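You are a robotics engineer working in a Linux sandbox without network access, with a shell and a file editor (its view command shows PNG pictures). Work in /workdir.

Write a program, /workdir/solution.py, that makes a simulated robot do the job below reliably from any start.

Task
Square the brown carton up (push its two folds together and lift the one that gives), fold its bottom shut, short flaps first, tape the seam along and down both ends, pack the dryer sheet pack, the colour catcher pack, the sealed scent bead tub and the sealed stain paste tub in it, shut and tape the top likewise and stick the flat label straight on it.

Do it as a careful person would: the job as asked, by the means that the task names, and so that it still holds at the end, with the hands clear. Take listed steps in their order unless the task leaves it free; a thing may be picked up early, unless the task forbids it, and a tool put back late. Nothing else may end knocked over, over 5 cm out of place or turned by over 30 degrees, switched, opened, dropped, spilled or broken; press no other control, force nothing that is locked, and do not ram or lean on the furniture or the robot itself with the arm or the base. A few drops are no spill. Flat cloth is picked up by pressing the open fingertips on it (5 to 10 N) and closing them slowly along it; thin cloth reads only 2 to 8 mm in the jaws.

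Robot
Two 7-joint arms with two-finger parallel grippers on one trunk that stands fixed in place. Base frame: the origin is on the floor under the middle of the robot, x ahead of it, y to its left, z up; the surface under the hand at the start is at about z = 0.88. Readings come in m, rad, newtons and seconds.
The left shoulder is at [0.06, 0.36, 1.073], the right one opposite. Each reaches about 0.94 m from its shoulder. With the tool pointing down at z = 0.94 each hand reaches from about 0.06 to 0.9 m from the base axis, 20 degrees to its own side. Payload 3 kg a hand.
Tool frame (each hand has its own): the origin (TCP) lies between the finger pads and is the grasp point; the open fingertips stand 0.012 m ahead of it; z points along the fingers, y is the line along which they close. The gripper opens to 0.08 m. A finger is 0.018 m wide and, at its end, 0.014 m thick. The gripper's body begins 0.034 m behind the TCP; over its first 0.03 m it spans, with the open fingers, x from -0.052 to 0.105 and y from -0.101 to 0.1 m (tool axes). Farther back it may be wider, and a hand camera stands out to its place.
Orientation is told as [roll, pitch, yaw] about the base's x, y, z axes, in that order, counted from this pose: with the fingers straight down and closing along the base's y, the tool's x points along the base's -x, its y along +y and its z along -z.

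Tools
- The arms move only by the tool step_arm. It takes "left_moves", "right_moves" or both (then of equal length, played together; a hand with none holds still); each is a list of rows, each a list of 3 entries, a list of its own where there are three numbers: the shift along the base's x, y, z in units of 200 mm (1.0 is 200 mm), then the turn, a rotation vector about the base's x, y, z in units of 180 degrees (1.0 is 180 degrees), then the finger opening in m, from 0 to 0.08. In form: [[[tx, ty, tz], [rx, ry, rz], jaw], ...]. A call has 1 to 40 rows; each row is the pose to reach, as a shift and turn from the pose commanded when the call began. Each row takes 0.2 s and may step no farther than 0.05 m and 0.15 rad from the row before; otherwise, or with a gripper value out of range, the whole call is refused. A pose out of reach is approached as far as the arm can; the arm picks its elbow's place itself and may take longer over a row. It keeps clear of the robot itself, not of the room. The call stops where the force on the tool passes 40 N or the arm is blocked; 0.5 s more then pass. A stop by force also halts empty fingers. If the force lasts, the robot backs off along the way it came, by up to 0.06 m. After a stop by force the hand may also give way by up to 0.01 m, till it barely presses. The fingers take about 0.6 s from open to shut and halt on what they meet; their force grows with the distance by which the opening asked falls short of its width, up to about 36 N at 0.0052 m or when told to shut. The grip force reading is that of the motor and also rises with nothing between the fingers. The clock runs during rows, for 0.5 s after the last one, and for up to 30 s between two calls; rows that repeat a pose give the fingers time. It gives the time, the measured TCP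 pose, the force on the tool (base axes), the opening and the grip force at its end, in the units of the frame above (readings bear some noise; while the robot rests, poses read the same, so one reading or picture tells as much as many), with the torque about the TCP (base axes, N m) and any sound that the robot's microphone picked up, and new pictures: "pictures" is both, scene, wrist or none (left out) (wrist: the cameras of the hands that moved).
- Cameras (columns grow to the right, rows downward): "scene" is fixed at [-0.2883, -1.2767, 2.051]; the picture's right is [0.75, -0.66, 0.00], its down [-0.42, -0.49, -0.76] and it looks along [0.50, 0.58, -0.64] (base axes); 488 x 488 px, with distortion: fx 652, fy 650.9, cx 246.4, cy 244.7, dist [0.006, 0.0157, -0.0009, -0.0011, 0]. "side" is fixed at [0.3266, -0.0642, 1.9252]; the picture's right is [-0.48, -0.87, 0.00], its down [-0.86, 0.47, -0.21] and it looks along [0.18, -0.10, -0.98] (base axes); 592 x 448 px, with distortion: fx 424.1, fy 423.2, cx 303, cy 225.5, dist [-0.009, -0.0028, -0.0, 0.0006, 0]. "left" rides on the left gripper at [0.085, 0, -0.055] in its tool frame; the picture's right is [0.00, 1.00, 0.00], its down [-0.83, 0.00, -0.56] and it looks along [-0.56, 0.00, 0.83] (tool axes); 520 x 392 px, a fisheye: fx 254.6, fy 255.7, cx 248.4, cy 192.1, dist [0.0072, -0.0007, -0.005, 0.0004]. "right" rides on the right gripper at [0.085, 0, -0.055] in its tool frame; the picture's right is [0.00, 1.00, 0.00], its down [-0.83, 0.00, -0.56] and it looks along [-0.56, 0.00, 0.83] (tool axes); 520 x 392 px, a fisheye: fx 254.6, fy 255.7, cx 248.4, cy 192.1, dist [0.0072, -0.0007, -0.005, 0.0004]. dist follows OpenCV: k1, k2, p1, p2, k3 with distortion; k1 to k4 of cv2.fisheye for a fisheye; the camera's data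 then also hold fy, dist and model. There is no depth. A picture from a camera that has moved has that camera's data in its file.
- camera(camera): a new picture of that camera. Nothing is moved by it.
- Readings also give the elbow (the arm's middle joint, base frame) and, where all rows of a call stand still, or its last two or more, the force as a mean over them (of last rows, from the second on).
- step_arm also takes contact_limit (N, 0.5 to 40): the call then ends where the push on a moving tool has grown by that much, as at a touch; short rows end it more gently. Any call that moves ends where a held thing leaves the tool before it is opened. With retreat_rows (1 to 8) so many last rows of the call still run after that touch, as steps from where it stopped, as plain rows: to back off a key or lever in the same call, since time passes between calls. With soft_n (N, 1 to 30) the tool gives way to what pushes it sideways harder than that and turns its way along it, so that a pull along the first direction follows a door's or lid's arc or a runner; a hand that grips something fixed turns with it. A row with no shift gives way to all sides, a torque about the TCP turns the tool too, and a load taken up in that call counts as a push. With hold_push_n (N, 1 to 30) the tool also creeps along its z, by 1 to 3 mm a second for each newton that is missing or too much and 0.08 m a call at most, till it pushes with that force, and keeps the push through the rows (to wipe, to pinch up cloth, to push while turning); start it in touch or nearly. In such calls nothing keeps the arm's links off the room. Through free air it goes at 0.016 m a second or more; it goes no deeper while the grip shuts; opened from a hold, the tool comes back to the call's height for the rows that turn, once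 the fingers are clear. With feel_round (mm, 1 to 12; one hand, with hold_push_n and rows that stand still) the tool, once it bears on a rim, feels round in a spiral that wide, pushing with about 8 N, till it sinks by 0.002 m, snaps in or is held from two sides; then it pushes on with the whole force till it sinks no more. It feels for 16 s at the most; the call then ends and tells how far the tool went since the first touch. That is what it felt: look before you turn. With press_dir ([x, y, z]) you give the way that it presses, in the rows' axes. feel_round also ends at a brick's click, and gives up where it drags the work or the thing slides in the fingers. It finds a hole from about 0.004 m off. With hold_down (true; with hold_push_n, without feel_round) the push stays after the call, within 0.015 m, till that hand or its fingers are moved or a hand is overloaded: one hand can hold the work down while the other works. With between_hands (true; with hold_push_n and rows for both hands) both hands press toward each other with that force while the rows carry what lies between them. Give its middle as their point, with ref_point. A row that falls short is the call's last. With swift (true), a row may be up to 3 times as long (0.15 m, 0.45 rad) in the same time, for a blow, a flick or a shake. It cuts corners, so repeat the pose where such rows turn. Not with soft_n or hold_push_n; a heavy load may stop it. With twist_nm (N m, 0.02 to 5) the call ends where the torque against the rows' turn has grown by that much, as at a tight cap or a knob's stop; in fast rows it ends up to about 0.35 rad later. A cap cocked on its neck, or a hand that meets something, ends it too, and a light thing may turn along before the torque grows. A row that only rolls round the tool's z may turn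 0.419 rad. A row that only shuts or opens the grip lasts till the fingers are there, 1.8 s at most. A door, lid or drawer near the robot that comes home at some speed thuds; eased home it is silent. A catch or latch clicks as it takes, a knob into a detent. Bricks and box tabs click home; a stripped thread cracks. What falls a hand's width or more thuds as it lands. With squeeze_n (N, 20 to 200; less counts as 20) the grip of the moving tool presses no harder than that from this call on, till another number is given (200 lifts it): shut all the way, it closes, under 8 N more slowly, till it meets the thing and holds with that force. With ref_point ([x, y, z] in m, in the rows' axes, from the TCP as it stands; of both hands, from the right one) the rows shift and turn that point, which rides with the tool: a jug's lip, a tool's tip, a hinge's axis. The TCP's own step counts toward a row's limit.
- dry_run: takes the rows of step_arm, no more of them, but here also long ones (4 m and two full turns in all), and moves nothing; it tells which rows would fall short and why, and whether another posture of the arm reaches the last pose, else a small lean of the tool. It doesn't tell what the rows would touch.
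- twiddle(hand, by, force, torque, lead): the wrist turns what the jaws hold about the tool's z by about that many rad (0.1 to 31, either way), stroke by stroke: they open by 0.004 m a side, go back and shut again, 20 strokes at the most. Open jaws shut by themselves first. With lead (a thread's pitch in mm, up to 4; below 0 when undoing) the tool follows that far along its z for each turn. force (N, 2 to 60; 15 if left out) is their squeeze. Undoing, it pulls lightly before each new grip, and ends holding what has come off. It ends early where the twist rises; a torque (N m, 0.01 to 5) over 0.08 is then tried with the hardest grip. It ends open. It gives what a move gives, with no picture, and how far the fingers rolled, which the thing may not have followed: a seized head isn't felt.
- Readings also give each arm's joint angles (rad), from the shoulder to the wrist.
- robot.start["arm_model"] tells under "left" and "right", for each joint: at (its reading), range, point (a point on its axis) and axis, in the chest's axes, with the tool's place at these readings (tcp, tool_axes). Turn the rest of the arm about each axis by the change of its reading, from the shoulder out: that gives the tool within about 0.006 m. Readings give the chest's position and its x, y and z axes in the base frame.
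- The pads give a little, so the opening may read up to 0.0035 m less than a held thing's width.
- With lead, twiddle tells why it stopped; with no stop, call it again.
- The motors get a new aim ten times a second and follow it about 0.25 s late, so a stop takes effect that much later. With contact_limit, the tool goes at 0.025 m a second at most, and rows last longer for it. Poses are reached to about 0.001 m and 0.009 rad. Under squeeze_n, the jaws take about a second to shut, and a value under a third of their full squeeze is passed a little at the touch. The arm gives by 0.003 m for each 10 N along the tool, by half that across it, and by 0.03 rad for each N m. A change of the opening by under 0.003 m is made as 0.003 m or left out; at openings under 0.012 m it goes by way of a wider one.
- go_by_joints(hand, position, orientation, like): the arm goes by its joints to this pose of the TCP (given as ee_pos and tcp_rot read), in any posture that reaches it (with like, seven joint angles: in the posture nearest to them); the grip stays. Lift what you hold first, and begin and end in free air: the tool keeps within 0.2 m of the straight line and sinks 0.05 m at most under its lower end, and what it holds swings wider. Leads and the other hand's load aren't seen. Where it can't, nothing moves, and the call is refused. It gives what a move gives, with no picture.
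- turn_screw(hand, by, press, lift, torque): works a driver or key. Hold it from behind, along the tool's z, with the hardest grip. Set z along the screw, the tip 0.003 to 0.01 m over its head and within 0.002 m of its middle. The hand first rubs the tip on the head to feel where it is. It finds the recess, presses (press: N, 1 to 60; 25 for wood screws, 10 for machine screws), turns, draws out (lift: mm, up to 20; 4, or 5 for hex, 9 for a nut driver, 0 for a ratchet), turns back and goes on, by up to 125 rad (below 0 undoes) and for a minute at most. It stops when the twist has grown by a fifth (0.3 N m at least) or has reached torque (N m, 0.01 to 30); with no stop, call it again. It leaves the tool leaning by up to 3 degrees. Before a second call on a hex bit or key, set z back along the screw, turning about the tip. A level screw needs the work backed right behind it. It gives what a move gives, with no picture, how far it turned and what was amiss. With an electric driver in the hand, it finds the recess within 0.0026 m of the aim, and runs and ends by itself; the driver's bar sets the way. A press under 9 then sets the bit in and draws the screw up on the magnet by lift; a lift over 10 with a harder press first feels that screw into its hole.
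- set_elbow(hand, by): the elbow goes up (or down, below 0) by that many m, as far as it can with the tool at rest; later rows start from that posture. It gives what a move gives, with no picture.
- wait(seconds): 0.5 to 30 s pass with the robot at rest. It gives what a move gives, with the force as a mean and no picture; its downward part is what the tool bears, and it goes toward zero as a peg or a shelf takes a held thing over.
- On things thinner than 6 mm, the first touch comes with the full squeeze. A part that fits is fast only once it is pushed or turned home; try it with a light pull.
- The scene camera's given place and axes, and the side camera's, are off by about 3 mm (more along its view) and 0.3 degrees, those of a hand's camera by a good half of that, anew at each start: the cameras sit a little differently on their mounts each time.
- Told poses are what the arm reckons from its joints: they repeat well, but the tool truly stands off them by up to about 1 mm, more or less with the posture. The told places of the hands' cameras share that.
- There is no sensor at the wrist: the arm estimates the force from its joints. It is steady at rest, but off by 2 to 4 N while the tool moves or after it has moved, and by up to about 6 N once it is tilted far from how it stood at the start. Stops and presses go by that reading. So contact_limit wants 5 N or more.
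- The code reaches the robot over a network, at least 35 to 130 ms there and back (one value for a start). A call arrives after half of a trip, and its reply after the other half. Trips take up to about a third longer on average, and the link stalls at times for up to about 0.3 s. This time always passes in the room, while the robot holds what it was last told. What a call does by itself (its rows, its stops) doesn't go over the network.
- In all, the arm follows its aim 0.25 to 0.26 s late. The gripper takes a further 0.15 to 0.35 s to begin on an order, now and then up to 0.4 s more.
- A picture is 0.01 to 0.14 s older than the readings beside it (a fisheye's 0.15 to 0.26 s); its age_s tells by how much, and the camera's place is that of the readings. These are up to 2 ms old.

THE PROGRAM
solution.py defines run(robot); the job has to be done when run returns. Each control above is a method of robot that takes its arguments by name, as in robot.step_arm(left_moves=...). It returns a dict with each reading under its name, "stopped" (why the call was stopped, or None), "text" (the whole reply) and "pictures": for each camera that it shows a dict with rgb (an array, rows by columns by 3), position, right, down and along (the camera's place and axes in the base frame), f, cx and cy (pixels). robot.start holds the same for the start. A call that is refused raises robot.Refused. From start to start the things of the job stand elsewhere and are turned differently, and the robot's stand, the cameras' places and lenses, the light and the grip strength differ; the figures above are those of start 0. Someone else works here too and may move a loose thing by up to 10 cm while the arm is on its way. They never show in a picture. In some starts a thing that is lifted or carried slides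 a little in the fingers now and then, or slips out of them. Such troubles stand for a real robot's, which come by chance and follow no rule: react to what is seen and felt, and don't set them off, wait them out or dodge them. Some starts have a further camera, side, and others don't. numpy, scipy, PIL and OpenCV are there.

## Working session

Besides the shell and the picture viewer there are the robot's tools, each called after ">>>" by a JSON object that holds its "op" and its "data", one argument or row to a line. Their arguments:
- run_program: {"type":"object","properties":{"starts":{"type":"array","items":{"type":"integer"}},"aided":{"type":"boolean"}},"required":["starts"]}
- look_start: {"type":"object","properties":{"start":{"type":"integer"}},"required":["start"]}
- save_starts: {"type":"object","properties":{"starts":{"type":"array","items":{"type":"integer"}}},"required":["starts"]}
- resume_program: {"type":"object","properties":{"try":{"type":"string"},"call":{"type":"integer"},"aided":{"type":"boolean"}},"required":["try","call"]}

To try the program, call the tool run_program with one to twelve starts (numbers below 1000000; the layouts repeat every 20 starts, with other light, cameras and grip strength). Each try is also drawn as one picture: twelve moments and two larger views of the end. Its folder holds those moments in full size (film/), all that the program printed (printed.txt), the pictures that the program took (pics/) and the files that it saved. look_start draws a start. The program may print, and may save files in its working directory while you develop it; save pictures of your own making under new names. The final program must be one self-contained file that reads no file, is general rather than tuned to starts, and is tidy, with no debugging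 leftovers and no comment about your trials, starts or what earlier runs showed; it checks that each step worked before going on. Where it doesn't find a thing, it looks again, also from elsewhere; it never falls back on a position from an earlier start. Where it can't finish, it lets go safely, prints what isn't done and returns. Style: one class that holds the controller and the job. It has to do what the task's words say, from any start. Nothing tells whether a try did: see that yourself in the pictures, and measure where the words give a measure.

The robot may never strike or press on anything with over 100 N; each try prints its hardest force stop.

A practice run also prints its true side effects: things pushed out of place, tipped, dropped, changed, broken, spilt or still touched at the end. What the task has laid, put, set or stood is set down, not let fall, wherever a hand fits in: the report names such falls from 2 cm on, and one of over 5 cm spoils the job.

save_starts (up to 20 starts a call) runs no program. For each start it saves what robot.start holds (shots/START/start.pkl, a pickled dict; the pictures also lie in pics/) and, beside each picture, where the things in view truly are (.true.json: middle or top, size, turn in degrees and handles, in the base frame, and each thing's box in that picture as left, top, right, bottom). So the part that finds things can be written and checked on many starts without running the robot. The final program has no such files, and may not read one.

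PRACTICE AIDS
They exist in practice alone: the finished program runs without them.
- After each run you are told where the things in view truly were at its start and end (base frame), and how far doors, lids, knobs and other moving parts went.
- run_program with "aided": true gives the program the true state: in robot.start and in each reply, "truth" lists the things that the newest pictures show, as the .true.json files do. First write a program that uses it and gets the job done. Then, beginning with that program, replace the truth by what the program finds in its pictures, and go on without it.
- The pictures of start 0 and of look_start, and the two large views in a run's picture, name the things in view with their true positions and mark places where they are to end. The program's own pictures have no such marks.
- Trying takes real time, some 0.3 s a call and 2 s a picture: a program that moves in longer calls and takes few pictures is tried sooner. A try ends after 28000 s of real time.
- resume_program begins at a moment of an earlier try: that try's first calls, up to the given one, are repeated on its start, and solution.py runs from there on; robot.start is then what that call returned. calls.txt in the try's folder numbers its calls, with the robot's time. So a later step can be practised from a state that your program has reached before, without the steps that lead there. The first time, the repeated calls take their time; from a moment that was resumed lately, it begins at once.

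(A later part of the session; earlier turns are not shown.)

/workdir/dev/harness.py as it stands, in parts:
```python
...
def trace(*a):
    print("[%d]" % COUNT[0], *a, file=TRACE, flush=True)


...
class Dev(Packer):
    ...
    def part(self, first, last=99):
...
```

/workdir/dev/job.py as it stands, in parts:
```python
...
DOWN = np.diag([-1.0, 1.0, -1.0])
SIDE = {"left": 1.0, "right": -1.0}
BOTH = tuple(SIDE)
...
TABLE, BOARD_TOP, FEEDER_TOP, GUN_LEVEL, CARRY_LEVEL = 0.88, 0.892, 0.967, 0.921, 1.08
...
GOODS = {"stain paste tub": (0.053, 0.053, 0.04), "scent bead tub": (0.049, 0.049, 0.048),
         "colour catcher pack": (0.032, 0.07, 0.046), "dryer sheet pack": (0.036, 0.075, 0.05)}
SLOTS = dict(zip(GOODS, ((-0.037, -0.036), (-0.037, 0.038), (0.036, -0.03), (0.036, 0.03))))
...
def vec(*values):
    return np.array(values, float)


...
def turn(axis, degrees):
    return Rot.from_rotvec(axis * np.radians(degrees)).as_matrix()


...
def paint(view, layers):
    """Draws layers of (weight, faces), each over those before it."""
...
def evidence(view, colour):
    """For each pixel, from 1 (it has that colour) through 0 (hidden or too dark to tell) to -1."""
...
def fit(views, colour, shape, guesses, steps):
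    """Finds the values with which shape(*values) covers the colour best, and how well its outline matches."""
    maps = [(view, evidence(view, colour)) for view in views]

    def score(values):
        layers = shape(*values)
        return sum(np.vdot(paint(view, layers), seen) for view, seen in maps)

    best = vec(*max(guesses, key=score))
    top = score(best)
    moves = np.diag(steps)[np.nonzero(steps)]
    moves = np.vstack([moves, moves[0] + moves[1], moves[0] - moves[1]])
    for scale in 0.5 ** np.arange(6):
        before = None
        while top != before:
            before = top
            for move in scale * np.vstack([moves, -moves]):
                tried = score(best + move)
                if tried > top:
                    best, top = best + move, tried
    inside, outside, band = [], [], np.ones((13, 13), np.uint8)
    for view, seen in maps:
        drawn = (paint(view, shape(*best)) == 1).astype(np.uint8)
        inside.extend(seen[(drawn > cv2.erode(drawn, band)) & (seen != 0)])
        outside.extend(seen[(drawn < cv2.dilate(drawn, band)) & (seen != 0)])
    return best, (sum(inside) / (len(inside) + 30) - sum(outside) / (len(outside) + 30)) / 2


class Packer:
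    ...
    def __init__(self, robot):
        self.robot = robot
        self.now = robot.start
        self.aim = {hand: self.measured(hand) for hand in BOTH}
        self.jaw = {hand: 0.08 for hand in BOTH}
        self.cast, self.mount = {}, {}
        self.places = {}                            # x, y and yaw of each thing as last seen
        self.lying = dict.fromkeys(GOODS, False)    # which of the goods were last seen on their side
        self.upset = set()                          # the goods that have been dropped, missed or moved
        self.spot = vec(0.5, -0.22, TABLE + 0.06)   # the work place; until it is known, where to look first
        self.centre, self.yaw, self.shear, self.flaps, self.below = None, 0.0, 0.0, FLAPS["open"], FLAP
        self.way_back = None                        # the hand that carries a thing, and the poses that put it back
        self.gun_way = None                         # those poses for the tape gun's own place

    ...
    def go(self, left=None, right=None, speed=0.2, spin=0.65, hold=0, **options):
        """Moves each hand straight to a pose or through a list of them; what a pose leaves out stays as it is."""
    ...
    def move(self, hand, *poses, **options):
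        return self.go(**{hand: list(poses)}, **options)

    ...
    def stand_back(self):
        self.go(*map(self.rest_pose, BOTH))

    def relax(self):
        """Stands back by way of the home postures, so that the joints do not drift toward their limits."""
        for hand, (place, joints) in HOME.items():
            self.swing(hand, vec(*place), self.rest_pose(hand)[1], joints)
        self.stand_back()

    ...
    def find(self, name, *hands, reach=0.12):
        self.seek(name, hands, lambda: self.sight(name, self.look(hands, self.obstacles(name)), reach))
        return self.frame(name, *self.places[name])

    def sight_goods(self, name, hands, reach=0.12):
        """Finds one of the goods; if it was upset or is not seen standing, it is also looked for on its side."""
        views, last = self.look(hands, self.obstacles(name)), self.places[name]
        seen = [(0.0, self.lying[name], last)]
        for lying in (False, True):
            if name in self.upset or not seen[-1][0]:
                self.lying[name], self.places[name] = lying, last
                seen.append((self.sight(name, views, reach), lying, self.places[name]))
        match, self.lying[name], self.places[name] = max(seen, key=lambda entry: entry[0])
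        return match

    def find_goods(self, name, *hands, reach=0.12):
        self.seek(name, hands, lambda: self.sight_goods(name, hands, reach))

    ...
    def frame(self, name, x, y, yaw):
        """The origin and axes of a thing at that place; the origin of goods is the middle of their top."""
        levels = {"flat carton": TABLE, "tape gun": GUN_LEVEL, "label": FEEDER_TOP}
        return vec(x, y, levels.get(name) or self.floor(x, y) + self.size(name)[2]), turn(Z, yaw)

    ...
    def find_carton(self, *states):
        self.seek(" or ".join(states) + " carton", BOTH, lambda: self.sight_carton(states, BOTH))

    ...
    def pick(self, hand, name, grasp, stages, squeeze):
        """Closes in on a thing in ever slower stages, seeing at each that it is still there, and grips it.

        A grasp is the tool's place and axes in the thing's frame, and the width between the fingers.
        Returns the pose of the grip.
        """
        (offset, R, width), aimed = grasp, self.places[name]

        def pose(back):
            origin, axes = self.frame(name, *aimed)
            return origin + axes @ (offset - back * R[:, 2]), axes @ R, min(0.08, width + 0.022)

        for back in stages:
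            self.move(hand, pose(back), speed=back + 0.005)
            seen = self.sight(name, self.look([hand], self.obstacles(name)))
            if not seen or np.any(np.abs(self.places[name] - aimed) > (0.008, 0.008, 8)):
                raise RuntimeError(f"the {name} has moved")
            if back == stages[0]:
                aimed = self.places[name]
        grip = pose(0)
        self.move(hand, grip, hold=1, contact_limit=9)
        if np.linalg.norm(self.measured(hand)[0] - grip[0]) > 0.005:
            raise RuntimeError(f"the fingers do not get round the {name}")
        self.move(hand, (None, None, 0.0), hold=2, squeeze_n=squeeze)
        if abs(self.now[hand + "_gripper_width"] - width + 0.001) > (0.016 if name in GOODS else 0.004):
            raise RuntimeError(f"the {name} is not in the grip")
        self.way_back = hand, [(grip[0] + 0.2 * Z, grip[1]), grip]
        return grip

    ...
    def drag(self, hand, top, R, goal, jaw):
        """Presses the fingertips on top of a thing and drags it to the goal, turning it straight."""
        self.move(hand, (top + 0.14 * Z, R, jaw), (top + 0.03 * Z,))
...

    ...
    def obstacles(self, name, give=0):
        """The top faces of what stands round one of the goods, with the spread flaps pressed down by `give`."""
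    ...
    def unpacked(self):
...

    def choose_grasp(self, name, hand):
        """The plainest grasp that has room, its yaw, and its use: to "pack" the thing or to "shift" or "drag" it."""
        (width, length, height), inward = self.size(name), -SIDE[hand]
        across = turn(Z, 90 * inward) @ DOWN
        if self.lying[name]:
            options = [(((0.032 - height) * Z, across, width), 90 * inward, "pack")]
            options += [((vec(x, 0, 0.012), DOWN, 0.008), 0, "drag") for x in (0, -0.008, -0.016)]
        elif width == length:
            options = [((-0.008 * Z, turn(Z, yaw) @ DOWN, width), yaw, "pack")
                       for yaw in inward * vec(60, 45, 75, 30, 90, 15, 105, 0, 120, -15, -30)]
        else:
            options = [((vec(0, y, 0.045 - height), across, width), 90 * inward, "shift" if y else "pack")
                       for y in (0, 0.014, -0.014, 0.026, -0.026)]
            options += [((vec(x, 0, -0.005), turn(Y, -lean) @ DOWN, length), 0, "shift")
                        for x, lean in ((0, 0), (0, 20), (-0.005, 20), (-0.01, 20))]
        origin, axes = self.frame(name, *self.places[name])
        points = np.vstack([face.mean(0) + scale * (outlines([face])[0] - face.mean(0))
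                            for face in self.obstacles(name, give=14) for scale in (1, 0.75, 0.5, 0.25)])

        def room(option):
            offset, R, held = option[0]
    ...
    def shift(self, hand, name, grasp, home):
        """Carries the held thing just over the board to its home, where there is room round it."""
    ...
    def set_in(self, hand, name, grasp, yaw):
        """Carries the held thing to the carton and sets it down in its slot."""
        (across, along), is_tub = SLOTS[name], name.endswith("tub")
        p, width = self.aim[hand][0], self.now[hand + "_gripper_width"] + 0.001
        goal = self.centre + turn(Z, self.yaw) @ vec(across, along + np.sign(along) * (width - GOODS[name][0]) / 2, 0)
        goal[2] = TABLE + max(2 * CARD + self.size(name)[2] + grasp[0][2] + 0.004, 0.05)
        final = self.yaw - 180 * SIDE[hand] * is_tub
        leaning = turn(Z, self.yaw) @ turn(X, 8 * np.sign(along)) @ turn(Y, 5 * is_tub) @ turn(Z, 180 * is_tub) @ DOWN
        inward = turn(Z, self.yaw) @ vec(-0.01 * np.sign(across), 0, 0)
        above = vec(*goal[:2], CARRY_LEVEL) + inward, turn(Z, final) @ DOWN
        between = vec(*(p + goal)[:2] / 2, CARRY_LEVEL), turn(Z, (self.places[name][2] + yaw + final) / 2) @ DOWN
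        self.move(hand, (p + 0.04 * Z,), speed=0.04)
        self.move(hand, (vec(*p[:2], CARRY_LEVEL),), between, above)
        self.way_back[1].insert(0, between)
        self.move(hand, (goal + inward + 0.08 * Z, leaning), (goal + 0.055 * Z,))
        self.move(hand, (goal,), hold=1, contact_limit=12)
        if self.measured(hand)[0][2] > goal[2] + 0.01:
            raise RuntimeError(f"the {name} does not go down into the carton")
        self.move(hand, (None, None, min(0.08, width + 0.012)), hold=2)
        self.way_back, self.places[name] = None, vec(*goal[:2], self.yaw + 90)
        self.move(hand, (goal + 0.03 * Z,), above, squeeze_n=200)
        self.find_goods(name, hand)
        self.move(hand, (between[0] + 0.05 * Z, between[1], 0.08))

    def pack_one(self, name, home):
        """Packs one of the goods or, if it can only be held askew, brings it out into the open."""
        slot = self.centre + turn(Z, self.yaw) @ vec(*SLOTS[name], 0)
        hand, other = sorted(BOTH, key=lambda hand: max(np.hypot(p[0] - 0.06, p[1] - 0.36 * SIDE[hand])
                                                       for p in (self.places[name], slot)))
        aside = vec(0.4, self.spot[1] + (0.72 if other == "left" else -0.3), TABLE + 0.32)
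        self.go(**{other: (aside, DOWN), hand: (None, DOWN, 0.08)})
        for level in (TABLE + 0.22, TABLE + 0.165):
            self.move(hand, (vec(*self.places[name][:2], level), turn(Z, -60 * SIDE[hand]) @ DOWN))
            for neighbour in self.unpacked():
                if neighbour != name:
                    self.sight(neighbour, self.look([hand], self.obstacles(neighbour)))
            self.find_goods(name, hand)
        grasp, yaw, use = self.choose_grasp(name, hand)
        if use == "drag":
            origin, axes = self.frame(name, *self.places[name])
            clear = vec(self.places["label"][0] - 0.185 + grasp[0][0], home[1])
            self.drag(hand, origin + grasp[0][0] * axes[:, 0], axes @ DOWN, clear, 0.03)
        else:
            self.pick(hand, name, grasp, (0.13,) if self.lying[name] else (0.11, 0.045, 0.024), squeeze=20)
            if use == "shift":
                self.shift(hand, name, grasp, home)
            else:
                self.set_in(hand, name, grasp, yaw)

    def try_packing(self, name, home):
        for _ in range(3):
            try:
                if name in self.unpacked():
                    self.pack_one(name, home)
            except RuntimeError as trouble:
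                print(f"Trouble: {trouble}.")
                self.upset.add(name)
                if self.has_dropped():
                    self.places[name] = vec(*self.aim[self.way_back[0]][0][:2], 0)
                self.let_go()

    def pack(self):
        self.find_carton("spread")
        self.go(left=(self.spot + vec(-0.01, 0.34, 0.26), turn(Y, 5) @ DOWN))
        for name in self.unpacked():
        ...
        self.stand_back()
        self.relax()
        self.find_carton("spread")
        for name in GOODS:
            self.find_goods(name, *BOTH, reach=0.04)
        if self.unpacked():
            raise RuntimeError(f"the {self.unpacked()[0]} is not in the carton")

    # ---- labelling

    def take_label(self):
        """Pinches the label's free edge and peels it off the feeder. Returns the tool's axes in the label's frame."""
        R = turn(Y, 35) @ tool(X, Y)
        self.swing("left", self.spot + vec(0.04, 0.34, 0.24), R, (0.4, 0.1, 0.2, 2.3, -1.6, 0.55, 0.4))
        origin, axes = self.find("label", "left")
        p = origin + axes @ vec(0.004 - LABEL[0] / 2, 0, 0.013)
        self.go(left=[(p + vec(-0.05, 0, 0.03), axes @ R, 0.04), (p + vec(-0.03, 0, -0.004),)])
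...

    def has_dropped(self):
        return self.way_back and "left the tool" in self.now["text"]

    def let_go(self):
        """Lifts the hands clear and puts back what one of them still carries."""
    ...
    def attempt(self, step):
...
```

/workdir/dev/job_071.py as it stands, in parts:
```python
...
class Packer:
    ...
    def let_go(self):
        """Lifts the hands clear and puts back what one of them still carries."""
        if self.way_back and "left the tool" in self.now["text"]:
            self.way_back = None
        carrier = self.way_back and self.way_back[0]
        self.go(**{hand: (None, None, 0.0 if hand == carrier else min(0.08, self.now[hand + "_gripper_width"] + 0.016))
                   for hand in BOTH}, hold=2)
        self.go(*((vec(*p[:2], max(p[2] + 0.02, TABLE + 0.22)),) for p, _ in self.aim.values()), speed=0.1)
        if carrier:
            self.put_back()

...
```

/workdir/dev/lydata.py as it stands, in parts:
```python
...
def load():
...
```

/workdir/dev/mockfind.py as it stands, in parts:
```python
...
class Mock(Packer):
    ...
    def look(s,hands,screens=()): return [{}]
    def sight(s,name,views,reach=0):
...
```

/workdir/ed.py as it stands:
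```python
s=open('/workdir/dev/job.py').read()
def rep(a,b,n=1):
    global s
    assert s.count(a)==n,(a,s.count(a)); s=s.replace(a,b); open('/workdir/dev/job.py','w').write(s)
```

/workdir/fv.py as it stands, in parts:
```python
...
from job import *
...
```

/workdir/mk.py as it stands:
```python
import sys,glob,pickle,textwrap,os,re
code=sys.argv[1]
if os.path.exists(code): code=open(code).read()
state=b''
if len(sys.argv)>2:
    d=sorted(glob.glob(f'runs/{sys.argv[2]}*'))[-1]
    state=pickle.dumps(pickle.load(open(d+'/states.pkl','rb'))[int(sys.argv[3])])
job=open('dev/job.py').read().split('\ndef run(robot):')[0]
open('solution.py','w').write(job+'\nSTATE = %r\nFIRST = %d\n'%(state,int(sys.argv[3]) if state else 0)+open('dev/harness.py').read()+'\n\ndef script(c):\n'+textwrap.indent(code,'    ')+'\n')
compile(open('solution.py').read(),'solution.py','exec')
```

```bash
cd /workdir; cat > dev/s_c.py <<'EOF'
PLAN = dict(zip(GOODS, ((0, -25), (0, 10), (1, 0), (-1, 20))))
def tip(name, sign, twist):
    c.go(right=(vec(0.4, c.spot[1] - 0.3, TABLE + 0.32), DOWN))
    c.move("left", (vec(*c.places[name][:2], TABLE + 0.2), turn(Z, -60) @ DOWN, 0.08))
    c.find(name, "left")
    grasp, yaw, use = c.choose_grasp(name, "left")
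    p, R, jaw = c.pick("left", name, grasp, (0.11,), squeeze=20)
    c.way_back = None
    A = turn(Z, twist)
    if "tub" in name:
        q = p + vec(0.0, 0.02 * np.sign(p[1] - c.places["label"][1]), 0.012)
        c.move("left", (p + 0.012 * Z,), (q, A @ turn(Y, 56) @ DOWN), speed=0.03, spin=0.3)
        c.move("left", (None, None, 0.08), hold=3)
    else:
        c.move("left", (p + 0.005 * Z,), (p + 0.001 * Z, A @ R), speed=0.03)
        c.move("left", (None, None, jaw), hold=3)
        q = vec(*p[:2], BOARD_TOP + GOODS[name][2] + 0.004)
        c.move("left", (q + 0.03 * Z,), (q + 0.03 * Z - sign * 0.037 * A @ X, None, 0.0), hold=3)
        c.move("left", (q - sign * 0.037 * A @ X,), speed=0.03, hold=1)
        c.move("left", (q + sign * 0.018 * A @ X + 0.002 * Z,), speed=0.24)
c.find_carton("spread")
c.go(left=(c.spot + vec(-0.01, 0.34, 0.26), turn(Y, 5) @ DOWN))
for name in GOODS:
    c.places.setdefault(name, c.places["label"] - 0.14 * X)
    c.find(name, "left", reach=0.16)
homes = dict(c.places)
for name in GOODS:
    try:
        tip(name, *PLAN[name])
    except RuntimeError as e:
        print("tip:", e)
    c.move("left", (vec(*c.aim["left"][0][:2], TABLE + 0.2),))
    c.upset.add(name)
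    trace("TIPPED", name)
    c.try_packing(name, homes[name])
c.go(*((vec(*c.aim[hand][0][:2], TABLE + 0.28), DOWN) for hand in BOTH))
c.stand_back()
c.part(11, 13)
EOF
python3 mk.py dev/s_c.py 073_start30 204
cat > tv.py <<'EOF'
import sys,re,glob
d=sorted(glob.glob(f'runs/{sys.argv[1]}*'))[-1]; a,b=int(sys.argv[2]),int(sys.argv[3]); out=[]
for l in open(d+'/trace.txt'):
    n=int(l[1:l.index(']')])
    if not a<=n<=b: continue
    l=re.sub(r'\w+:\d+/','',l.rstrip()); l=re.sub(r' +',' ',l)
    F=[sum(x*x for x in eval('['+f+']'))**.5 for f in re.findall(r'F\[([^\]]*)\]',l)]
    if F and max(F)<9 and not re.search('stopped|reach|heard',l): continue
    if 'FIT' in l:
        if float(re.search(r'match (\S+)',l).group(1))<.35: continue
        l=re.sub(r' \[[^\]]*\] match (\S+) \S+',r' \1',l).replace('FIT','')
    if 'ERR' in l and out: out[-1]+=' '+l[l.index('[',2):]; continue
    out.append(l[:170])
print('\n'.join(re.sub(r' (paste tub|bead tub|catcher pack|sheet pack)','',l) for l in out if len(sys.argv)<5 or not re.search(sys.argv[4],l)))
EOF
```

```text
(no output)
```

>>> {"op": "resume_program", "data": {
  "try": "079_start30",
  "call": 204,
  "aided": true
}}

```text
start 30: the program ran to its end; ended at 1196 s after 426 calls; force stops 2, the hardest at 51 N; side effects: none; picture: runs/082_start30/film.png
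truly, at the start (base frame, m): brown carton middle [0.525, -0.226, 0.882], turned -97.0 degrees; dryer sheet pack middle [0.52, 0.125, 0.917], turned -90.0 degrees; brown carton inside top [0.486, -0.221, 0.976], turned -97.0 degrees; colour catcher pack middle [0.52, 0.015, 0.915], turned -90.0 degrees; sealed scent bead tub middle [0.44, 0.125, 0.916], turned -90.0 degrees; sealed stain paste tub middle [0.44, 0.015, 0.912], turned -90.0 degrees; flat label middle [0.64, 0.07, 0.967], turned -90.0 degrees; label feeder middle [0.666, 0.07, 0.929], turned -90.0 degrees; supplies work board middle [0.565, 0.07, 0.886], turned -90.0 degrees; brown carton back wall middle [0.503, -0.409, 0.892], turned to 178.0 degrees (shut 90.0, open 0.0); brown carton back top flap middle [0.595, -0.42, 0.892], turned to 0.0 degrees (shut 90.0, open 0.0); brown carton right wall middle [0.502, -0.422, 0.885], turned to 2.0 degrees (shut 90.0, open 0.0); brown carton right top flap middle [0.59, -0.433, 0.885], turned to -0.0 degrees (shut 90.0, open 0.0); brown carton left wall middle [0.527, -0.213, 0.889], turned to 2.0 degrees (shut 90.0, open 0.0); brown carton left top flap middle [0.615, -0.224, 0.889], turned to 0.0 degrees (shut 90.0, open 0.0); brown carton back bottom flap middle [0.411, -0.398, 0.892], turned to 0.0 degrees (shut 90.0, open 0.0)
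truly, at the end (base frame, m): brown carton middle [0.432, -0.329, 0.927], turned 96.0 degrees; dryer sheet pack middle [0.542, -0.25, 0.912], turned -172.0 degrees; brown carton inside top [0.526, -0.319, 0.888], turned 96.0 degrees; colour catcher pack middle [0.549, -0.317, 0.91], turned -171.0 degrees; sealed scent bead tub middle [0.479, -0.283, 0.912], turned 173.0 degrees; sealed stain paste tub middle [0.477, -0.361, 0.914], turned 5.0 degrees; flat label middle [0.64, 0.07, 0.967], turned -90.0 degrees; brown carton left top flap middle [0.542, -0.47, 0.983], turned to -72.8 degrees (shut 90.0, open 0.0); brown carton right top flap middle [0.511, -0.168, 0.982], turned to -73.7 degrees (shut 90.0, open 0.0); brown carton front top flap middle [0.431, -0.329, 1.02], turned to -1.0 degrees (shut 90.0, open 0.0); brown carton left wall middle [0.537, -0.425, 0.927], turned to 89.8 degrees (shut 90.0, open 0.0); red tape gun middle [0.533, -0.652, 0.921], turned 5.0 degrees; brown carton back top flap middle [0.619, -0.31, 1.02], turned to 1.2 degrees (shut 90.0, open 0.0); supplies work board middle [0.565, 0.07, 0.886], turned -90.0 degrees; tape gun work board middle [0.558, -0.626, 0.886], turned -90.0 degrees; label feeder middle [0.666, 0.07, 0.929], turned -90.0 degrees
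truly, parts that move: brown carton back wall turns from 90 (shut) to 0 (open) degrees: 178 at the start, 90.2 to 178 on the way, 90.2 at the end; brown carton back top flap turns from 90 (shut) to 0 (open) degrees: 0 at the start, 0 to 1.3 on the way, 1.2 at the end; brown carton right wall turns from 90 (shut) to 0 (open) degrees: 2 at the start, 2 to 89.8 on the way, 89.8 at the end; brown carton right top flap turns from 90 (shut) to 0 (open) degrees: -0 at the start, -75 to -0 on the way, -73.7 at the end; brown carton left wall turns from 90 (shut) to 0 (open) degrees: 2 at the start, 2 to 89.8 on the way, 89.8 at the end; brown carton left top flap turns from 90 (shut) to 0 (open) degrees: 0 at the start, -73.6 to 0 on the way, -72.8 at the end; brown carton back bottom flap turns from 90 (shut) to 0 (open) degrees: 0 at the start, 0 to 90.1 on the way, 90 at the end; brown carton front top flap turns from 90 (shut) to 0 (open) degrees: -0.5 at the start, -1 to 2.6 on the way, -1 at the end
Trouble: there is no room for the fingers at the stain paste tub.
Trouble: there is no room for the fingers at the stain paste tub.
Trouble: stopped in row 3 (right hand): the force on the tool passed its limit at 51 N (the readings are from after the stop); the commanded pose is now the measured one.
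Trouble: stopped in row 3 (right hand): the force on the tool passed its limit at 45 N (the readings are from after the stop); the commanded pose is now the measured one.
Trouble: there is no room for the fingers at the stain paste tub.
Trouble: there is no room for the fingers at the stain paste tub.
Trouble: there is no room for the fingers at the stain paste tub.
Trouble: there is no room for the fingers at the stain paste tub.
Trouble: there is no room for the fingers at the stain paste tub.
Trouble: there is no room for the fingers at the stain paste tub.
Trouble: the stain paste tub is not in the carton.
Trouble: the stain paste tub is not to be seen.
Trouble: the stain paste tub is not to be seen.
Not done: 11 pack the goods
```

```bash
cd /workdir; python3 tv.py 082 204 400 "pack_one:905" | head -120
```

```text
[205] #0 card 0.65 [ 0.6 -0.9 0.2] 0.5 tilt 90 btf=1 ltf=-74 lw=90 rtf=-74 rw=90
[207] #1 stain 0.79 [-0.1 -0.1] -90.0 tilt 0 z 0.912
[207] #2 scent 0.80 [-0.1 -0.5] -90.0 tilt 0 z 0.916
[207] #3 colour 0.71 [-0.8 0.1] -0.3 tilt 0 z 0.915
[207] #4 dryer 0.75 [ 0.1 -0.1] -0.6 tilt 0 z 0.917
[210] #5 stain 0.77 [-1.6 1.2] -90.0 tilt 0 z 0.912
[212] #6 pick:446 stain 0.71 [-1. 1.4] -90.0 tilt 0 z 0.912
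[217] TIPPED stain
[222] #12 sight_goods:370 stain 0.53 [ 0.2 -2.9] -65.0 tilt 89 z 0.918
[222] #13 sight_goods:370 stain 0.63 [ 0.9 -1.5] 84.1 tilt 89 z 0.918
[224] #17 sight_goods:370 stain 0.35
[224] #18 sight_goods:370 stain 0.64 [-0.6 0.2] 87.0 tilt 89 z 0.918
[226] drag:472 t=538 r F[2, -1, 2] w30.4 stopped in row 1 (right hand): the force on the tool changed by as much as was asked; the commanded pose now lies on the row's li
[227] drag:473 t=540 r F[-3, 1, 11] w30.0
[233] #24 sight_goods:370 stain 0.56 [ 0.6 -3.5] -83.0 tilt 89 z 0.918
[235] #30 sight_goods:370 stain 0.65 [ 0.6 -0.1] 85.8 tilt 89 z 0.918
[237] drag:472 t=558 r F[1, 1, 4] w30.0 stopped in row 1 (right hand): the force on the tool changed by as much as was asked; the commanded pose now lies on the row's lin
[238] drag:473 t=560 r F[-6, -1, 12] w30.4
[244] #36 sight_goods:370 stain 0.54 [ 0.2 -3. ] 89.0 tilt 89 z 0.918
[244] #37 sight_goods:370 stain 0.61 [ 0.2 -1.4] 85.2 tilt 89 z 0.918
[246] #42 sight_goods:370 stain 0.57 [1.1 0.7] 86.0 tilt 89 z 0.918
[248] drag:472 t=576 r F[2, 1, 3] w30.4 stopped in row 1 (right hand): the force on the tool changed by as much as was asked; the commanded pose now lies on the row's lin
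[249] drag:473 t=577 r F[-3, -2, 14] w30.8
[253] #43 scent 0.70 [-0.5 1.2] -90.0 tilt 0 z 0.916
[255] #44 pick:446 scent 0.65 [-0.3 1.4] -90.0 tilt 0 z 0.916
[258] t=601 l F[5, -16, 31] w47.9
[259] t=603 l F[5, -16, 33] w80.2
[260] TIPPED scent
[263] #48 sight_goods:370 scent 0.35
[263] #49 sight_goods:370 scent 0.65 [ 0.7 -0.9] 85.5 tilt 89 z 0.916
[265] #54 sight_goods:370 scent 0.65 [ 0.7 -0.9] 86.8 tilt 89 z 0.916
[267] drag:472 t=623 r F[2, 0, 3] w29.6 stopped in row 1 (right hand): the force on the tool changed by as much as was asked; the commanded pose now lies on the row's lin
[268] drag:473 t=624 r F[-2, 1, 12] w30.0
[272] #58 sight_goods:370 scent 0.43 [ 1.1 -4.1] 86.0 tilt 89 z 0.916
[272] #59 sight_goods:370 scent 0.64 [1.1 0.3] 84.9 tilt 89 z 0.916
[274] #63 sight_goods:370 scent 0.37
[274] #64 sight_goods:370 scent 0.64 [ 1.1 -0.6] 83.0 tilt 89 z 0.916
[276] drag:472 t=640 r F[2, 2, 2] w30.4 stopped in row 1 (right hand): the force on the tool changed by as much as was asked; the commanded pose now lies on the row's lin
[281] #68 sight_goods:370 scent 0.50 [ 1.3 -5.3] -82.0 tilt 89 z 0.916
[281] #69 sight_goods:370 scent 0.67 [ 1.5 -1.1] -84.0 tilt 89 z 0.916
[283] #73 sight_goods:370 scent 0.41
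[283] #74 sight_goods:370 scent 0.66 [ 1.5 -0.3] -84.3 tilt 89 z 0.916
[285] drag:472 t=657 r F[1, -1, 4] w30.0 stopped in row 1 (right hand): the force on the tool changed by as much as was asked; the commanded pose now lies on the row's li
[290] #75 colour 0.77 [0.6 1.8] 1.6 tilt 0 z 0.915
[292] #76 pick:446 colour 0.69 [0.6 3.4] 0.0 tilt 0 z 0.915
[300] TIPPED colour
[303] #80 sight_goods:370 colour 0.73 [ 0.8 -0.5] -1.5 tilt 0 z 0.915
[303] #81 sight_goods:370 bright 0.39
[305] #85 sight_goods:370 colour 0.78 [-0.8 -1.8] -0.4 tilt 0 z 0.915
[307] #87 pick:446 colour 0.74 [ 0. -2.4] 0.4 tilt 0 z 0.915
[309] #88 pick:446 colour 0.67 [-0.4 -2. ] 0.7 tilt 0 z 0.915
[311] #89 pick:446 colour 0.67 [-0.4 -2. ] 0.1 tilt 0 z 0.915
[317] set_in:885 t=719 r F[2, 0, 4] w31.2 stopped in row 2 (right hand): the force on the tool changed by as much as was asked; the commanded pose now lies on the row's l
[320] #90 sight_goods:370 colour 0.67 [ 0.5 -0.7] 0.8 tilt 0 z 0.91
[324] #92 dryer 0.80 [-0.1 1. ] 0.8 tilt 0 z 0.917
[326] #93 pick:446 dryer 0.73 [-1. 0.8] -0.0 tilt 0 z 0.917
[334] TIPPED dryer
[337] #96 sight_goods:370 dryer 0.81 [ 0.8 -1.1] -0.2 tilt 0 z 0.917
[339] #100 sight_goods:370 dryer 0.80 [-0.2 -0.9] -0.2 tilt 0 z 0.917
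[341] #102 pick:446 dryer 0.69 [ 1. -1.5] 0.5 tilt 0 z 0.917
[343] #103 pick:446 dryer 0.63 [ 1. -1.9] 0.5 tilt 0 z 0.917
[345] #104 pick:446 dryer 0.61 [ 1.4 -2.7] 0.3 tilt 0 z 0.917
[353] #107 sight_goods:370 dryer 0.80 [ 0.2 -1.2] -0.4 tilt 0 z 0.917
[355] #111 sight_goods:370 dryer 0.78 [ 0.7 -2.1] -1.7 tilt 0 z 0.917
[357] #113 pick:446 dryer 0.73 [ 2.1 -2.1] -0.7 tilt 0 z 0.917
[359] #114 pick:446 dryer 0.64 [ 0.5 -3.5] -0.7 tilt 0 z 0.917
[361] #115 pick:446 dryer 0.66 [ 0.9 -3.1] -0.1 tilt 0 z 0.917
[367] set_in:885 t=813 r F[2, 1, 1] w35.0 stopped in row 3 (right hand): the force on the tool changed by as much as was asked; the commanded pose now lies on the row's l
[370] #116 sight_goods:370 dryer 0.52 [-0.9 0.1] 0.7 tilt 0 z 0.912
[373] STEP 11 pack the goods
[375] #118 pack:932 card 0.66 [ 0.1 -1. 0.2] 0.0 tilt 90 btf=1 ftf=-1 ltf=-73 lw=90 rtf=-74
[379] #121 sight_goods:370 stain 0.47 [-12.7 94.8] 88.0 tilt 89 z 0.918
[379] #122 sight_goods:370 stain 0.47 [-19.3 94.8] 8.6 tilt 89 z 0.918
[379] #123 sight_goods:370 scent 0.56 [-6.1 -0.3] 67.0 tilt 89 z 0.916
[379] #124 sight_goods:370 scent 0.60 [-1.5 0.5] -83.9 tilt 89 z 0.916
[384] #128 sight_goods:370 stain 0.47 [-12.7 94.8] 88.0 tilt 89 z 0.918
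[384] #129 sight_goods:370 stain 0.52 [ 1.9 -1. ] -1.1 tilt 89 z 0.918
[386] #131 sight_goods:370 stain 0.37
[386] #132 sight_goods:370 stain 0.65 [ 0.7 -1.5] 88.0 tilt 89 z 0.918
[388] #133 pick:446 stain 0.63 [ 0.3 -0.6] 88.3 tilt 89 z 0.918
[399] #137 sight_goods:370 stain 0.45 [-119.7 -15.1] -90.0 tilt 89 z 0.914
```

```bash
cd /workdir; python3 tv.py 082 388 470 "pack_one:905" | head -48; python3 fv.py 082 "[18,121,137,138]" 4 0.75 x
```

```text
[388] #133 pick:446 stain 0.63 [ 0.3 -0.6] 88.3 tilt 89 z 0.918
[399] #137 sight_goods:370 stain 0.45 [-119.7 -15.1] -90.0 tilt 89 z 0.914
[405] #142 sight_goods:370 stain 0.45 [ 0.3 -35.1] -90.0 tilt 89 z 0.914
[413] #151 sight_goods:370 stain 0.43 [ -35.7 -134.1] 87.0 tilt 89 z 0.914
[413] LET GO RuntimeError: there is no room for the fingers at the stain
[421] #156 sight_goods:370 stain 0.44 [-35.7 -94.1] 87.0 tilt 89 z 0.914
[425] #161 sight_goods:370 stain 0.45 [-35.7 -74.1] -3.0 tilt 89 z 0.914
[425] LET GO RuntimeError: there is no room for the fingers at the stain
[431] #163 sight_goods:370 scent 0.51 [ 0.8 -4.9] 67.0 tilt 89 z 0.916
[431] #164 sight_goods:370 scent 0.69 [ 0.2 -1.1] 88.9 tilt 89 z 0.916
[433] #166 sight_goods:370 scent 0.45 [ 1. -4.7] 67.0 tilt 89 z 0.916
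[433] #167 sight_goods:370 scent 0.69 [ 0.2 -1.1] -88.6 tilt 89 z 0.916
[435] #168 pick:446 scent 0.64 [ 0.6 -0.1] -88.8 tilt 89 z 0.916
[440] set_in:884 t=939 r F[2, 1, 6] w47.9 stopped in row 3 (right hand): the force on the tool passed its limit at 51 N (the readings are from after the stop); the comman
[440] LET GO RuntimeError: stopped in row 3 (right hand): the force on the tool passed its limit at 51 N (the readings are from after the stop); the commanded pose is now
[450] #170 sight_goods:370 scent 0.51 [ 0.1 -3. ] 67.0 tilt 89 z 0.916
[450] #171 sight_goods:370 scent 0.70 [-0.1 -0.1] 90.0 tilt 89 z 0.916
[452] #173 sight_goods:370 scent 0.45 [ 1.2 -2.6] 67.0 tilt 89 z 0.916
[452] #174 sight_goods:370 scent 0.69 [0.3 1.2] 89.0 tilt 89 z 0.916
[454] #175 pick:446 scent 0.65 [0.3 1.6] 89.3 tilt 89 z 0.916
[459] set_in:884 t=978 r F[4, -1, 1] w48.3 stopped in row 3 (right hand): the force on the tool passed its limit at 45 N (the readings are from after the stop); the comma
[459] LET GO RuntimeError: stopped in row 3 (right hand): the force on the tool passed its limit at 45 N (the readings are from after the stop); the commanded pose is now
[469] #177 sight_goods:370 scent 0.51 [ 1.2 -3.8] 68.0 tilt 89 z 0.916
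[469] #178 sight_goods:370 scent 0.70 [ 0.8 -0.7] 87.1 tilt 89 z 0.916
```

View /workdir/v/m.png

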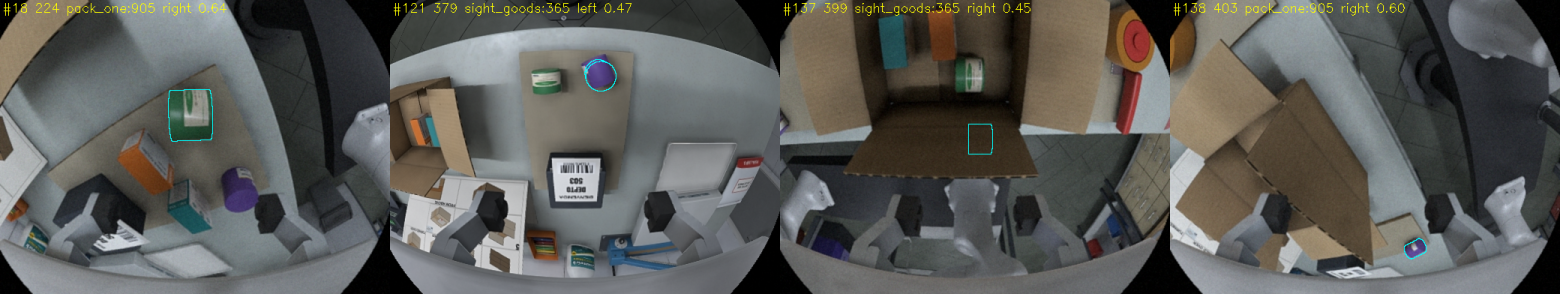

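```bash
cd /workdir; cat > /tmp/q.py <<'EOF'
import sys,pickle,glob; sys.path[:0]=['/workdir/dev']
from job import *
from collections import defaultdict
R=defaultdict(list)
for d in glob.glob('runs/07[13]_*')+glob.glob('runs/08[02]_*'):
    S=pickle.load(open(d+'/shots.pkl','rb')); F=pickle.load(open(d+'/fits.pkl','rb'))
    for i,(n,idx,extra,col,layers,best,match) in enumerate(F):
        if match<0.42 or min(idx)<0 or col=='dark': continue
        inside, outside, band = [], [], np.ones((13, 13), np.uint8)
        for k,x in zip(idx,extra):
            v=dict(S[k][2],**x); seen=evidence(v,col); drawn=(paint(v,layers)==1).astype(np.uint8)
            inside.extend(seen[(drawn > cv2.erode(drawn, band)) & (seen != 0)])
        R[col].append((round(float(sum(inside)/(len(inside)+30)),2),round(float(match),2),d[5:8]+d[14:]+'#%d'%i))
for c,v in R.items(): print(c,len(v),[x for x in sorted(v) if x[0]<.3][:22],min(x for x in v if x[0]>=.3))
EOF
python3 /tmp/q.py | tr -d "'" 
```

```text
card 341 [] (0.4, 0.65, 0711#10)
not dark 15 [] (0.68, 0.5, 07324#3)
red 93 [] (0.53, 0.72, 07327#16)
stain paste tub 121 [(0.0, 0.43, 08230#151), (0.0, 0.44, 08230#156), (0.0, 0.45, 08230#137), (0.0, 0.45, 08230#142), (0.0, 0.45, 08230#161), (0.0, 0.46, 08230#190), (0.0, 0.46, 08230#194), (0.0, 0.46, 08230#198), (0.0, 0.46, 08230#202), (0.0, 0.46, 08230#206), (0.0, 0.46, 08230#210), (0.0, 0.46, 08230#214), (0.0, 0.46, 08230#218), (0.0, 0.46, 08230#222), (0.0, 0.46, 08230#226), (0.0, 0.46, 08230#230), (0.0, 0.46, 08230#234), (0.0, 0.46, 08230#240), (0.0, 0.47, 08230#121), (0.0, 0.47, 08230#122), (0.0, 0.47, 08230#128), (0.17, 0.51, 08230#60)] (0.31, 0.54, 08230#36)
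scent bead tub 121 [(0.19, 0.56, 08230#83), (0.28, 0.6, 08230#78)] (0.31, 0.43, 08230#58)
colour catcher pack 100 [] (0.48, 0.69, 07327#36)
dryer sheet pack 109 [] (0.42, 0.54, 07327#71)
not card 7 [] (0.8, 0.71, 07326#87)Traceback (most recent call last):
  File "/tmp/q.py", line 14, in <module>
    for c,v in R.items(): print(c,len(v),[x for x in sorted(v) if x[0]<.3][:22],min(x for x in v if x[0]>=.3))
                                                                                ~~~^^^^^^^^^^^^^^^^^^^^^^^^^^
ValueError: min() iterable argument is empty
```

```bash
cd /workdir; cat > /tmp/e.py <<'EOF'
from ed import rep
import ed
rep('''    return best, (sum(inside) / (len(inside) + 30) - sum(outside) / (len(outside) + 30)) / 2
''','''    inside, outside = (sum(pixels) / (len(pixels) + 30) for pixels in (inside, outside))
    return best, (inside - outside) / 2 if inside > 0.1 else 0.0
''')
rep('''        self.upset = set()                          # the goods that have been dropped, missed or moved
''','''        self.handled = []                           # the things that a hand has gone for, the latest last
''')
rep("if it was upset or is not seen standing","if it was handled or is not seen standing")
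rep("if name in self.upset or not","if name in self.handled or not")
rep('''        (offset, R, width), aimed = grasp, self.places[name]
''','''        (offset, R, width), aimed = grasp, self.places[name]
        self.handled.append(name)
''')
rep('''            options = [(((0.032 - height) * Z, across, width), 90 * inward, "pack")]
''','''            options = [(((0.032 - height) * Z, turn(Z, yaw) @ DOWN, held), yaw, "pack")
                       for yaw, held in ((90 * inward, width), (0, length)) if held < 0.06]
''')
rep('''        across = turn(Z, 90 * inward) @ DOWN
''','')
rep('''            options = [((vec(0, y, 0.045 - height), across, width), 90 * inward, "shift" if y else "pack")
''','''            across = turn(Z, 90 * inward) @ DOWN
            options = [((vec(0, y, 0.045 - height), across, width), 90 * inward, "shift" if y else "pack")
''')
rep("(goal + inward + 0.08 * Z, leaning), (goal + 0.055 * Z,))","(goal + inward + 0.08 * Z, leaning), (goal + 0.055 * Z,), speed=0.08)")
s=ed.s
a=s.index('    def pack_one'); b=s.index('    # ---- labelling')
rep(s[a:b],'''    def pack_one(self, name, home):
        """Packs one of the goods or, if it can only be held askew, brings it out into the open."""
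        if name not in self.unpacked():
            return
        self.find_carton("spread")
        slot = self.centre + turn(Z, self.yaw) @ vec(*SLOTS[name], 0)
        hand, other = sorted(BOTH, key=lambda hand: max(np.hypot(p[0] - 0.06, p[1] - 0.36 * SIDE[hand])
                                                       for p in (self.places[name], slot)))
        aside = vec(0.4, self.spot[1] + (0.72 if other == "left" else -0.3), TABLE + 0.32)
        self.go(**{other: (aside, DOWN), hand: (None, DOWN)})
        for level in (TABLE + 0.22, TABLE + 0.165):
            self.move(hand, (vec(*self.places[name][:2], level), turn(Z, -60 * SIDE[hand]) @ DOWN))
            for neighbour in self.unpacked():
                if neighbour != name:
                    self.sight(neighbour, self.look([hand], self.obstacles(neighbour)))
            self.find_goods(name, hand)
        grasp, yaw, use = self.choose_grasp(name, hand)
        if use == "drag":
            (origin, axes), off_centre = self.frame(name, *self.places[name]), grasp[0][0]
            clear = vec(self.places["label"][0] - 0.195 + off_centre, home[1])
            self.drag(hand, origin + off_centre * axes[:, 0], axes @ DOWN, clear, 0.03)
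        else:
            self.pick(hand, name, grasp, (0.13,) if self.lying[name] else (0.11, 0.045, 0.024), squeeze=20)
            if use == "shift":
                self.shift(hand, name, grasp, home)
            else:
                self.set_in(hand, name, grasp, yaw)
        self.go(*((vec(*p[:2], TABLE + 0.28), DOWN) for p, _ in self.aim.values()))
        self.stand_back()

    def pack(self):
        """Packs the goods one by one; what cannot be packed at once has another turn after the others."""
        self.find_carton("spread")
        self.go(left=(self.spot + vec(-0.01, 0.34, 0.26), turn(Y, 5) @ DOWN))
        for name in self.unpacked():
            self.places.setdefault(name, self.places["label"] - 0.14 * X)
            self.find_goods(name, "left", reach=0.16)
        self.stand_back()
        homes = dict(self.places)
        for name in 4 * list(GOODS):
            self.attempt(lambda: self.pack_one(name, homes[name]))
        self.relax()
        self.find_carton("spread")
        for name in GOODS:
            self.find_goods(name, *BOTH, reach=0.04)
        if self.unpacked():
            raise RuntimeError(f"the {self.unpacked()[0]} is not in the carton")

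''')
rep('''    def has_dropped(self):
        return self.way_back and "left the tool" in self.now["text"]

''','')
rep('''        if self.has_dropped():
            self.way_back = None
''','''        if self.way_back and "left the tool" in self.now["text"]:
            dropped, (p, _) = self.handled[-1], self.aim[self.way_back[0]]
            self.way_back, self.places[dropped] = None, vec(*p[:2], self.places[dropped][2])
''')
EOF
PYTHONPATH=. python3 /tmp/e.py; cat dev/mockfind.py; sed -n 60,200p mock.py
```

```text
import job
job.evidence=lambda v,c: np.ones((9,9),np.float32)
job.project=lambda v,p: 4+0*p[...,:2]
class Mock(Packer):
    flats=0; moved={}
    def look(s,hands,screens=()): return [{}]
    def sight(s,name,views,reach=0):
        T=vec(.55,-.32,0)+s.d
        if name=='flat carton':
            s.flats+=1; p=T+(vec(.03,-.03,10) if s.flats<3 else -.025*X)
        elif name=='tape gun': p=T+vec(0,-.36,0)
        elif name=='label': p=T+vec(.14,.34,0)
        elif name in s.seen: p=s.places[name]
        else: p=T+vec(*dict(dryer=(.02,.395),colour=(.02,.285),scent=(-.06,.395),stain=(-.06,.285))[name.split()[0]],0); s.seen.add(name)
        s.places[name]=p; return True
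    def pick(s,hand,name,grasp,stages,squeeze):
        s.robot.held=grasp[2]; r=Packer.pick(s,hand,name,grasp,stages,squeeze); s.robot.held=0; return r
    def sight_lying(s): s.centre=s.spot+vec(-.025,.02,WIDTH/2+CARD); return True
    def sight_carton(s,states,hands):
        s.flaps=FLAPS[states[0]]; s.centre=vec(*s.centre[:2],TABLE+s.below+HEIGHT/2); return True
    def check_label(s): pass
    def press_roller(s,a): return .009
    def chain(s):
        s.seen=set()
        for text,step in s.steps(): step()
exec(open('/workdir/dev/mockfind.py').read())
def check(dx,dy,verbose=False):
    f=Fake(dx,dy); c=Mock(f); c.d=f.d; c.chain()
    B={h:ak.body(h,np.array([r[2][h] for r in f.rows])) for h in SIDE}; out={}
    for i,(w,hs,q,err,jump) in enumerate(f.rows):
        def put(key,v,h): 
            if v<out.get((w,key),(9,))[0]: out[w,key]=(v,q[h])
        for h in hs:
            m=np.minimum(q[h]-ak.LO,ak.HI-q[h])
            if err[h]>0: put(h+' FAIL',-err[h],h)
            elif m.min()<.12 or verbose: put(h+' limit',m.min(),h)
            elif q[h][3]<.95: put(h+' stretch',q[h][3],h)
            if jump[h]>.6: put(h+' jump',-jump[h],h)
            b=B[h][i]-f.d; arm=ak.IDX<7
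            gap=(np.hypot(np.maximum(.4-b[:,0],0),np.maximum(b[:,2]-.892,0))-ak.RAD)[arm].min()
            if gap<.03: put(h+' table',gap,h)
            gap=(np.linalg.norm(np.maximum(np.abs(b-vec(.716,.02,.929))-vec(.06,.06,.038),0),axis=1)-ak.RAD).min()
            if gap<.01 and 'label' not in w: put(h+' feeder',gap,h)
            gap=(np.hypot(np.maximum(np.hypot(np.maximum(np.abs(b[:,0]-.64)-.02,0),np.maximum(np.abs(b[:,1]+.652)-.032,0))-.054,0),np.maximum(b[:,2]-.952,0))-ak.RAD).min()
            gap=min(gap,(np.linalg.norm(np.maximum(np.abs(b-vec(.5,-.677,.921))-vec(.06,.04,.015),0),axis=1)-ak.RAD).min())
            if gap<.015 and not w.startswith(('take_gun','pick','put_back','tape_end')): put(h+' gun',gap,h)
            gap=(np.hypot(np.maximum((.76-b[:,0])*.94+(b[:,2]-.88)*.34,0),np.hypot(np.maximum(np.abs(b[:,1]+.316)-.19,0),np.maximum(b[:,2]-1.145,0)))-ak.RAD).min()
            if gap<.015: put(h+' leaflet',gap,h)
        gap=(np.linalg.norm(B['left'][i][:,None]-B['right'][i][None],axis=2)-ak.RAD[:,None]-ak.RAD[None]).min()
        if gap<.012: put('arms',gap,hs[0])
    print('--- layout',dx,dy,'time %.0f'%f.t)
    for n,((w,key),(v,q)) in enumerate(out.items()):
        if n<14 or verbose: print('  ',w,key,'%.3f'%v,q)
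if __name__=='__main__':
    if len(sys.argv)>2: check(float(sys.argv[1]),float(sys.argv[2]),len(sys.argv)>3)
    else:
        for d in ((0,0),(-.1,.05),(-.1,.15),(.067,.154),(0,.2)): check(*d)
```

```bash
cd /workdir; cat > /tmp/e.py <<'EOF'
from ed import rep
import ed
rep('''        self.handled = []                           # the things that a hand has gone for, the latest last
''','''        self.handled = set()                        # the things that a hand has gone for
''')
rep("self.handled.append(name)","self.handled.add(name)")
rep('''        self.way_back = None                        # the hand that carries a thing, and the poses that put it back
        self.gun_way = None                         # those poses for the tape gun's own place
''','''        self.held = {}                              # what each hand carries
        self.way_back, self.gun_way = [], []        # the poses that put that back, and those for the tape gun
''')
rep('''        self.way_back = hand, [(grip[0] + 0.2 * Z, grip[1]), grip]
''','''        self.held[hand], self.way_back = name, [(grip[0] + 0.2 * Z, grip[1]), grip]
''')
rep('''    def put_back(self):
        hand, (*way, (p, R, jaw)) = self.way_back
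''','''    def release(self, hand, jaw):
        del self.held[hand]
        self.move(hand, (None, None, min(0.08, jaw)), hold=2)

    def put_back(self, hand):
        *way, (p, R, jaw) = self.way_back
''')
rep('''        self.move(hand, (None, None, jaw), hold=1)
        self.way_back = None
''','''        self.release(hand, jaw)
''')
rep('''        self.gun_way = self.gun_way or self.way_back[1]
        self.way_back = "right", list(self.gun_way)
''','''        self.gun_way = self.gun_way or self.way_back
        self.way_back = list(self.gun_way)
''')
rep("self.way_back[1].insert(","self.way_back.insert(",2)
rep('''        self.put_back()
        self.stand_back()''','''        self.put_back("right")
        self.stand_back()''')
rep('''        self.move(hand, (None, None, min(0.08, width + 0.022)), hold=2)
        self.way_back, self.places[name] = None, home
''','''        self.release(hand, width + 0.022)
        self.places[name] = home
''')
rep('''        self.move(hand, (None, None, min(0.08, width + 0.012)), hold=2)
        self.way_back, self.places[name] = None, vec(*goal[:2], self.yaw + 90)
''','''        self.release(hand, width + 0.012)
        self.places[name] = vec(*goal[:2], self.yaw + 90)
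''')
s=ed.s
a=s.index('    def let_go'); b=s.index('    def attempt')
rep(s[a:b],'''    def let_go(self):
        """Lifts the hands clear and puts back what one of them still carries."""
        if self.held and "left the tool" in self.now["text"]:
            hand, name = self.held.popitem()
            self.places[name] = vec(*self.aim[hand][0][:2], self.places[name][2])
        jaws = {hand: 0.0 if hand in self.held else self.now[hand + "_gripper_width"] + 0.016 for hand in BOTH}
        self.go(*((None, None, min(0.08, jaw)) for jaw in jaws.values()), hold=2)
        self.go(*((vec(*p[:2], max(p[2] + 0.02, TABLE + 0.22)),) for p, _ in self.aim.values()), speed=0.1)
        for hand in list(self.held):
            self.put_back(hand)

''')
EOF
PYTHONPATH=. python3 /tmp/e.py; grep -n "way_back" dev/job.py; time python3 mock.py
```

```text
225:        self.way_back, self.gun_way = [], []        # the poses that put that back, and those for the tape gun
460:        self.held[hand], self.way_back = name, [(grip[0] + 0.2 * Z, grip[1]), grip]
468:        *way, (p, R, jaw) = self.way_back
755:        self.gun_way = self.gun_way or self.way_back
756:        self.way_back = list(self.gun_way)
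784:        self.way_back.insert(0, halfway)
889:        self.way_back.insert(0, between)Traceback (most recent call last):
  File "/workdir/mock.py", line 91, in <module>
    for d in ((0,0),(-.1,.05),(-.1,.15),(.067,.154),(0,.2)): check(*d)
                                                             ~~~~~^^^^
  File "/workdir/mock.py", line 62, in check
    f=Fake(dx,dy); c=Mock(f); c.d=f.d; c.chain()
                                       ~~~~~~~^^
  File "<string>", line 25, in chain
  File "/workdir/dev/job.py", line 971, in stick_label
    R = turn(Z, self.yaw - 90) @ self.take_label()
                                 ~~~~~~~~~~~~~~~^^
  File "/workdir/dev/job.py", line 962, in take_label
    raise RuntimeError("the label has stayed on the feeder")
RuntimeError: the label has stayed on the feeder

real	0m4.805s
user	0m4.883s
sys	0m0.104s
```

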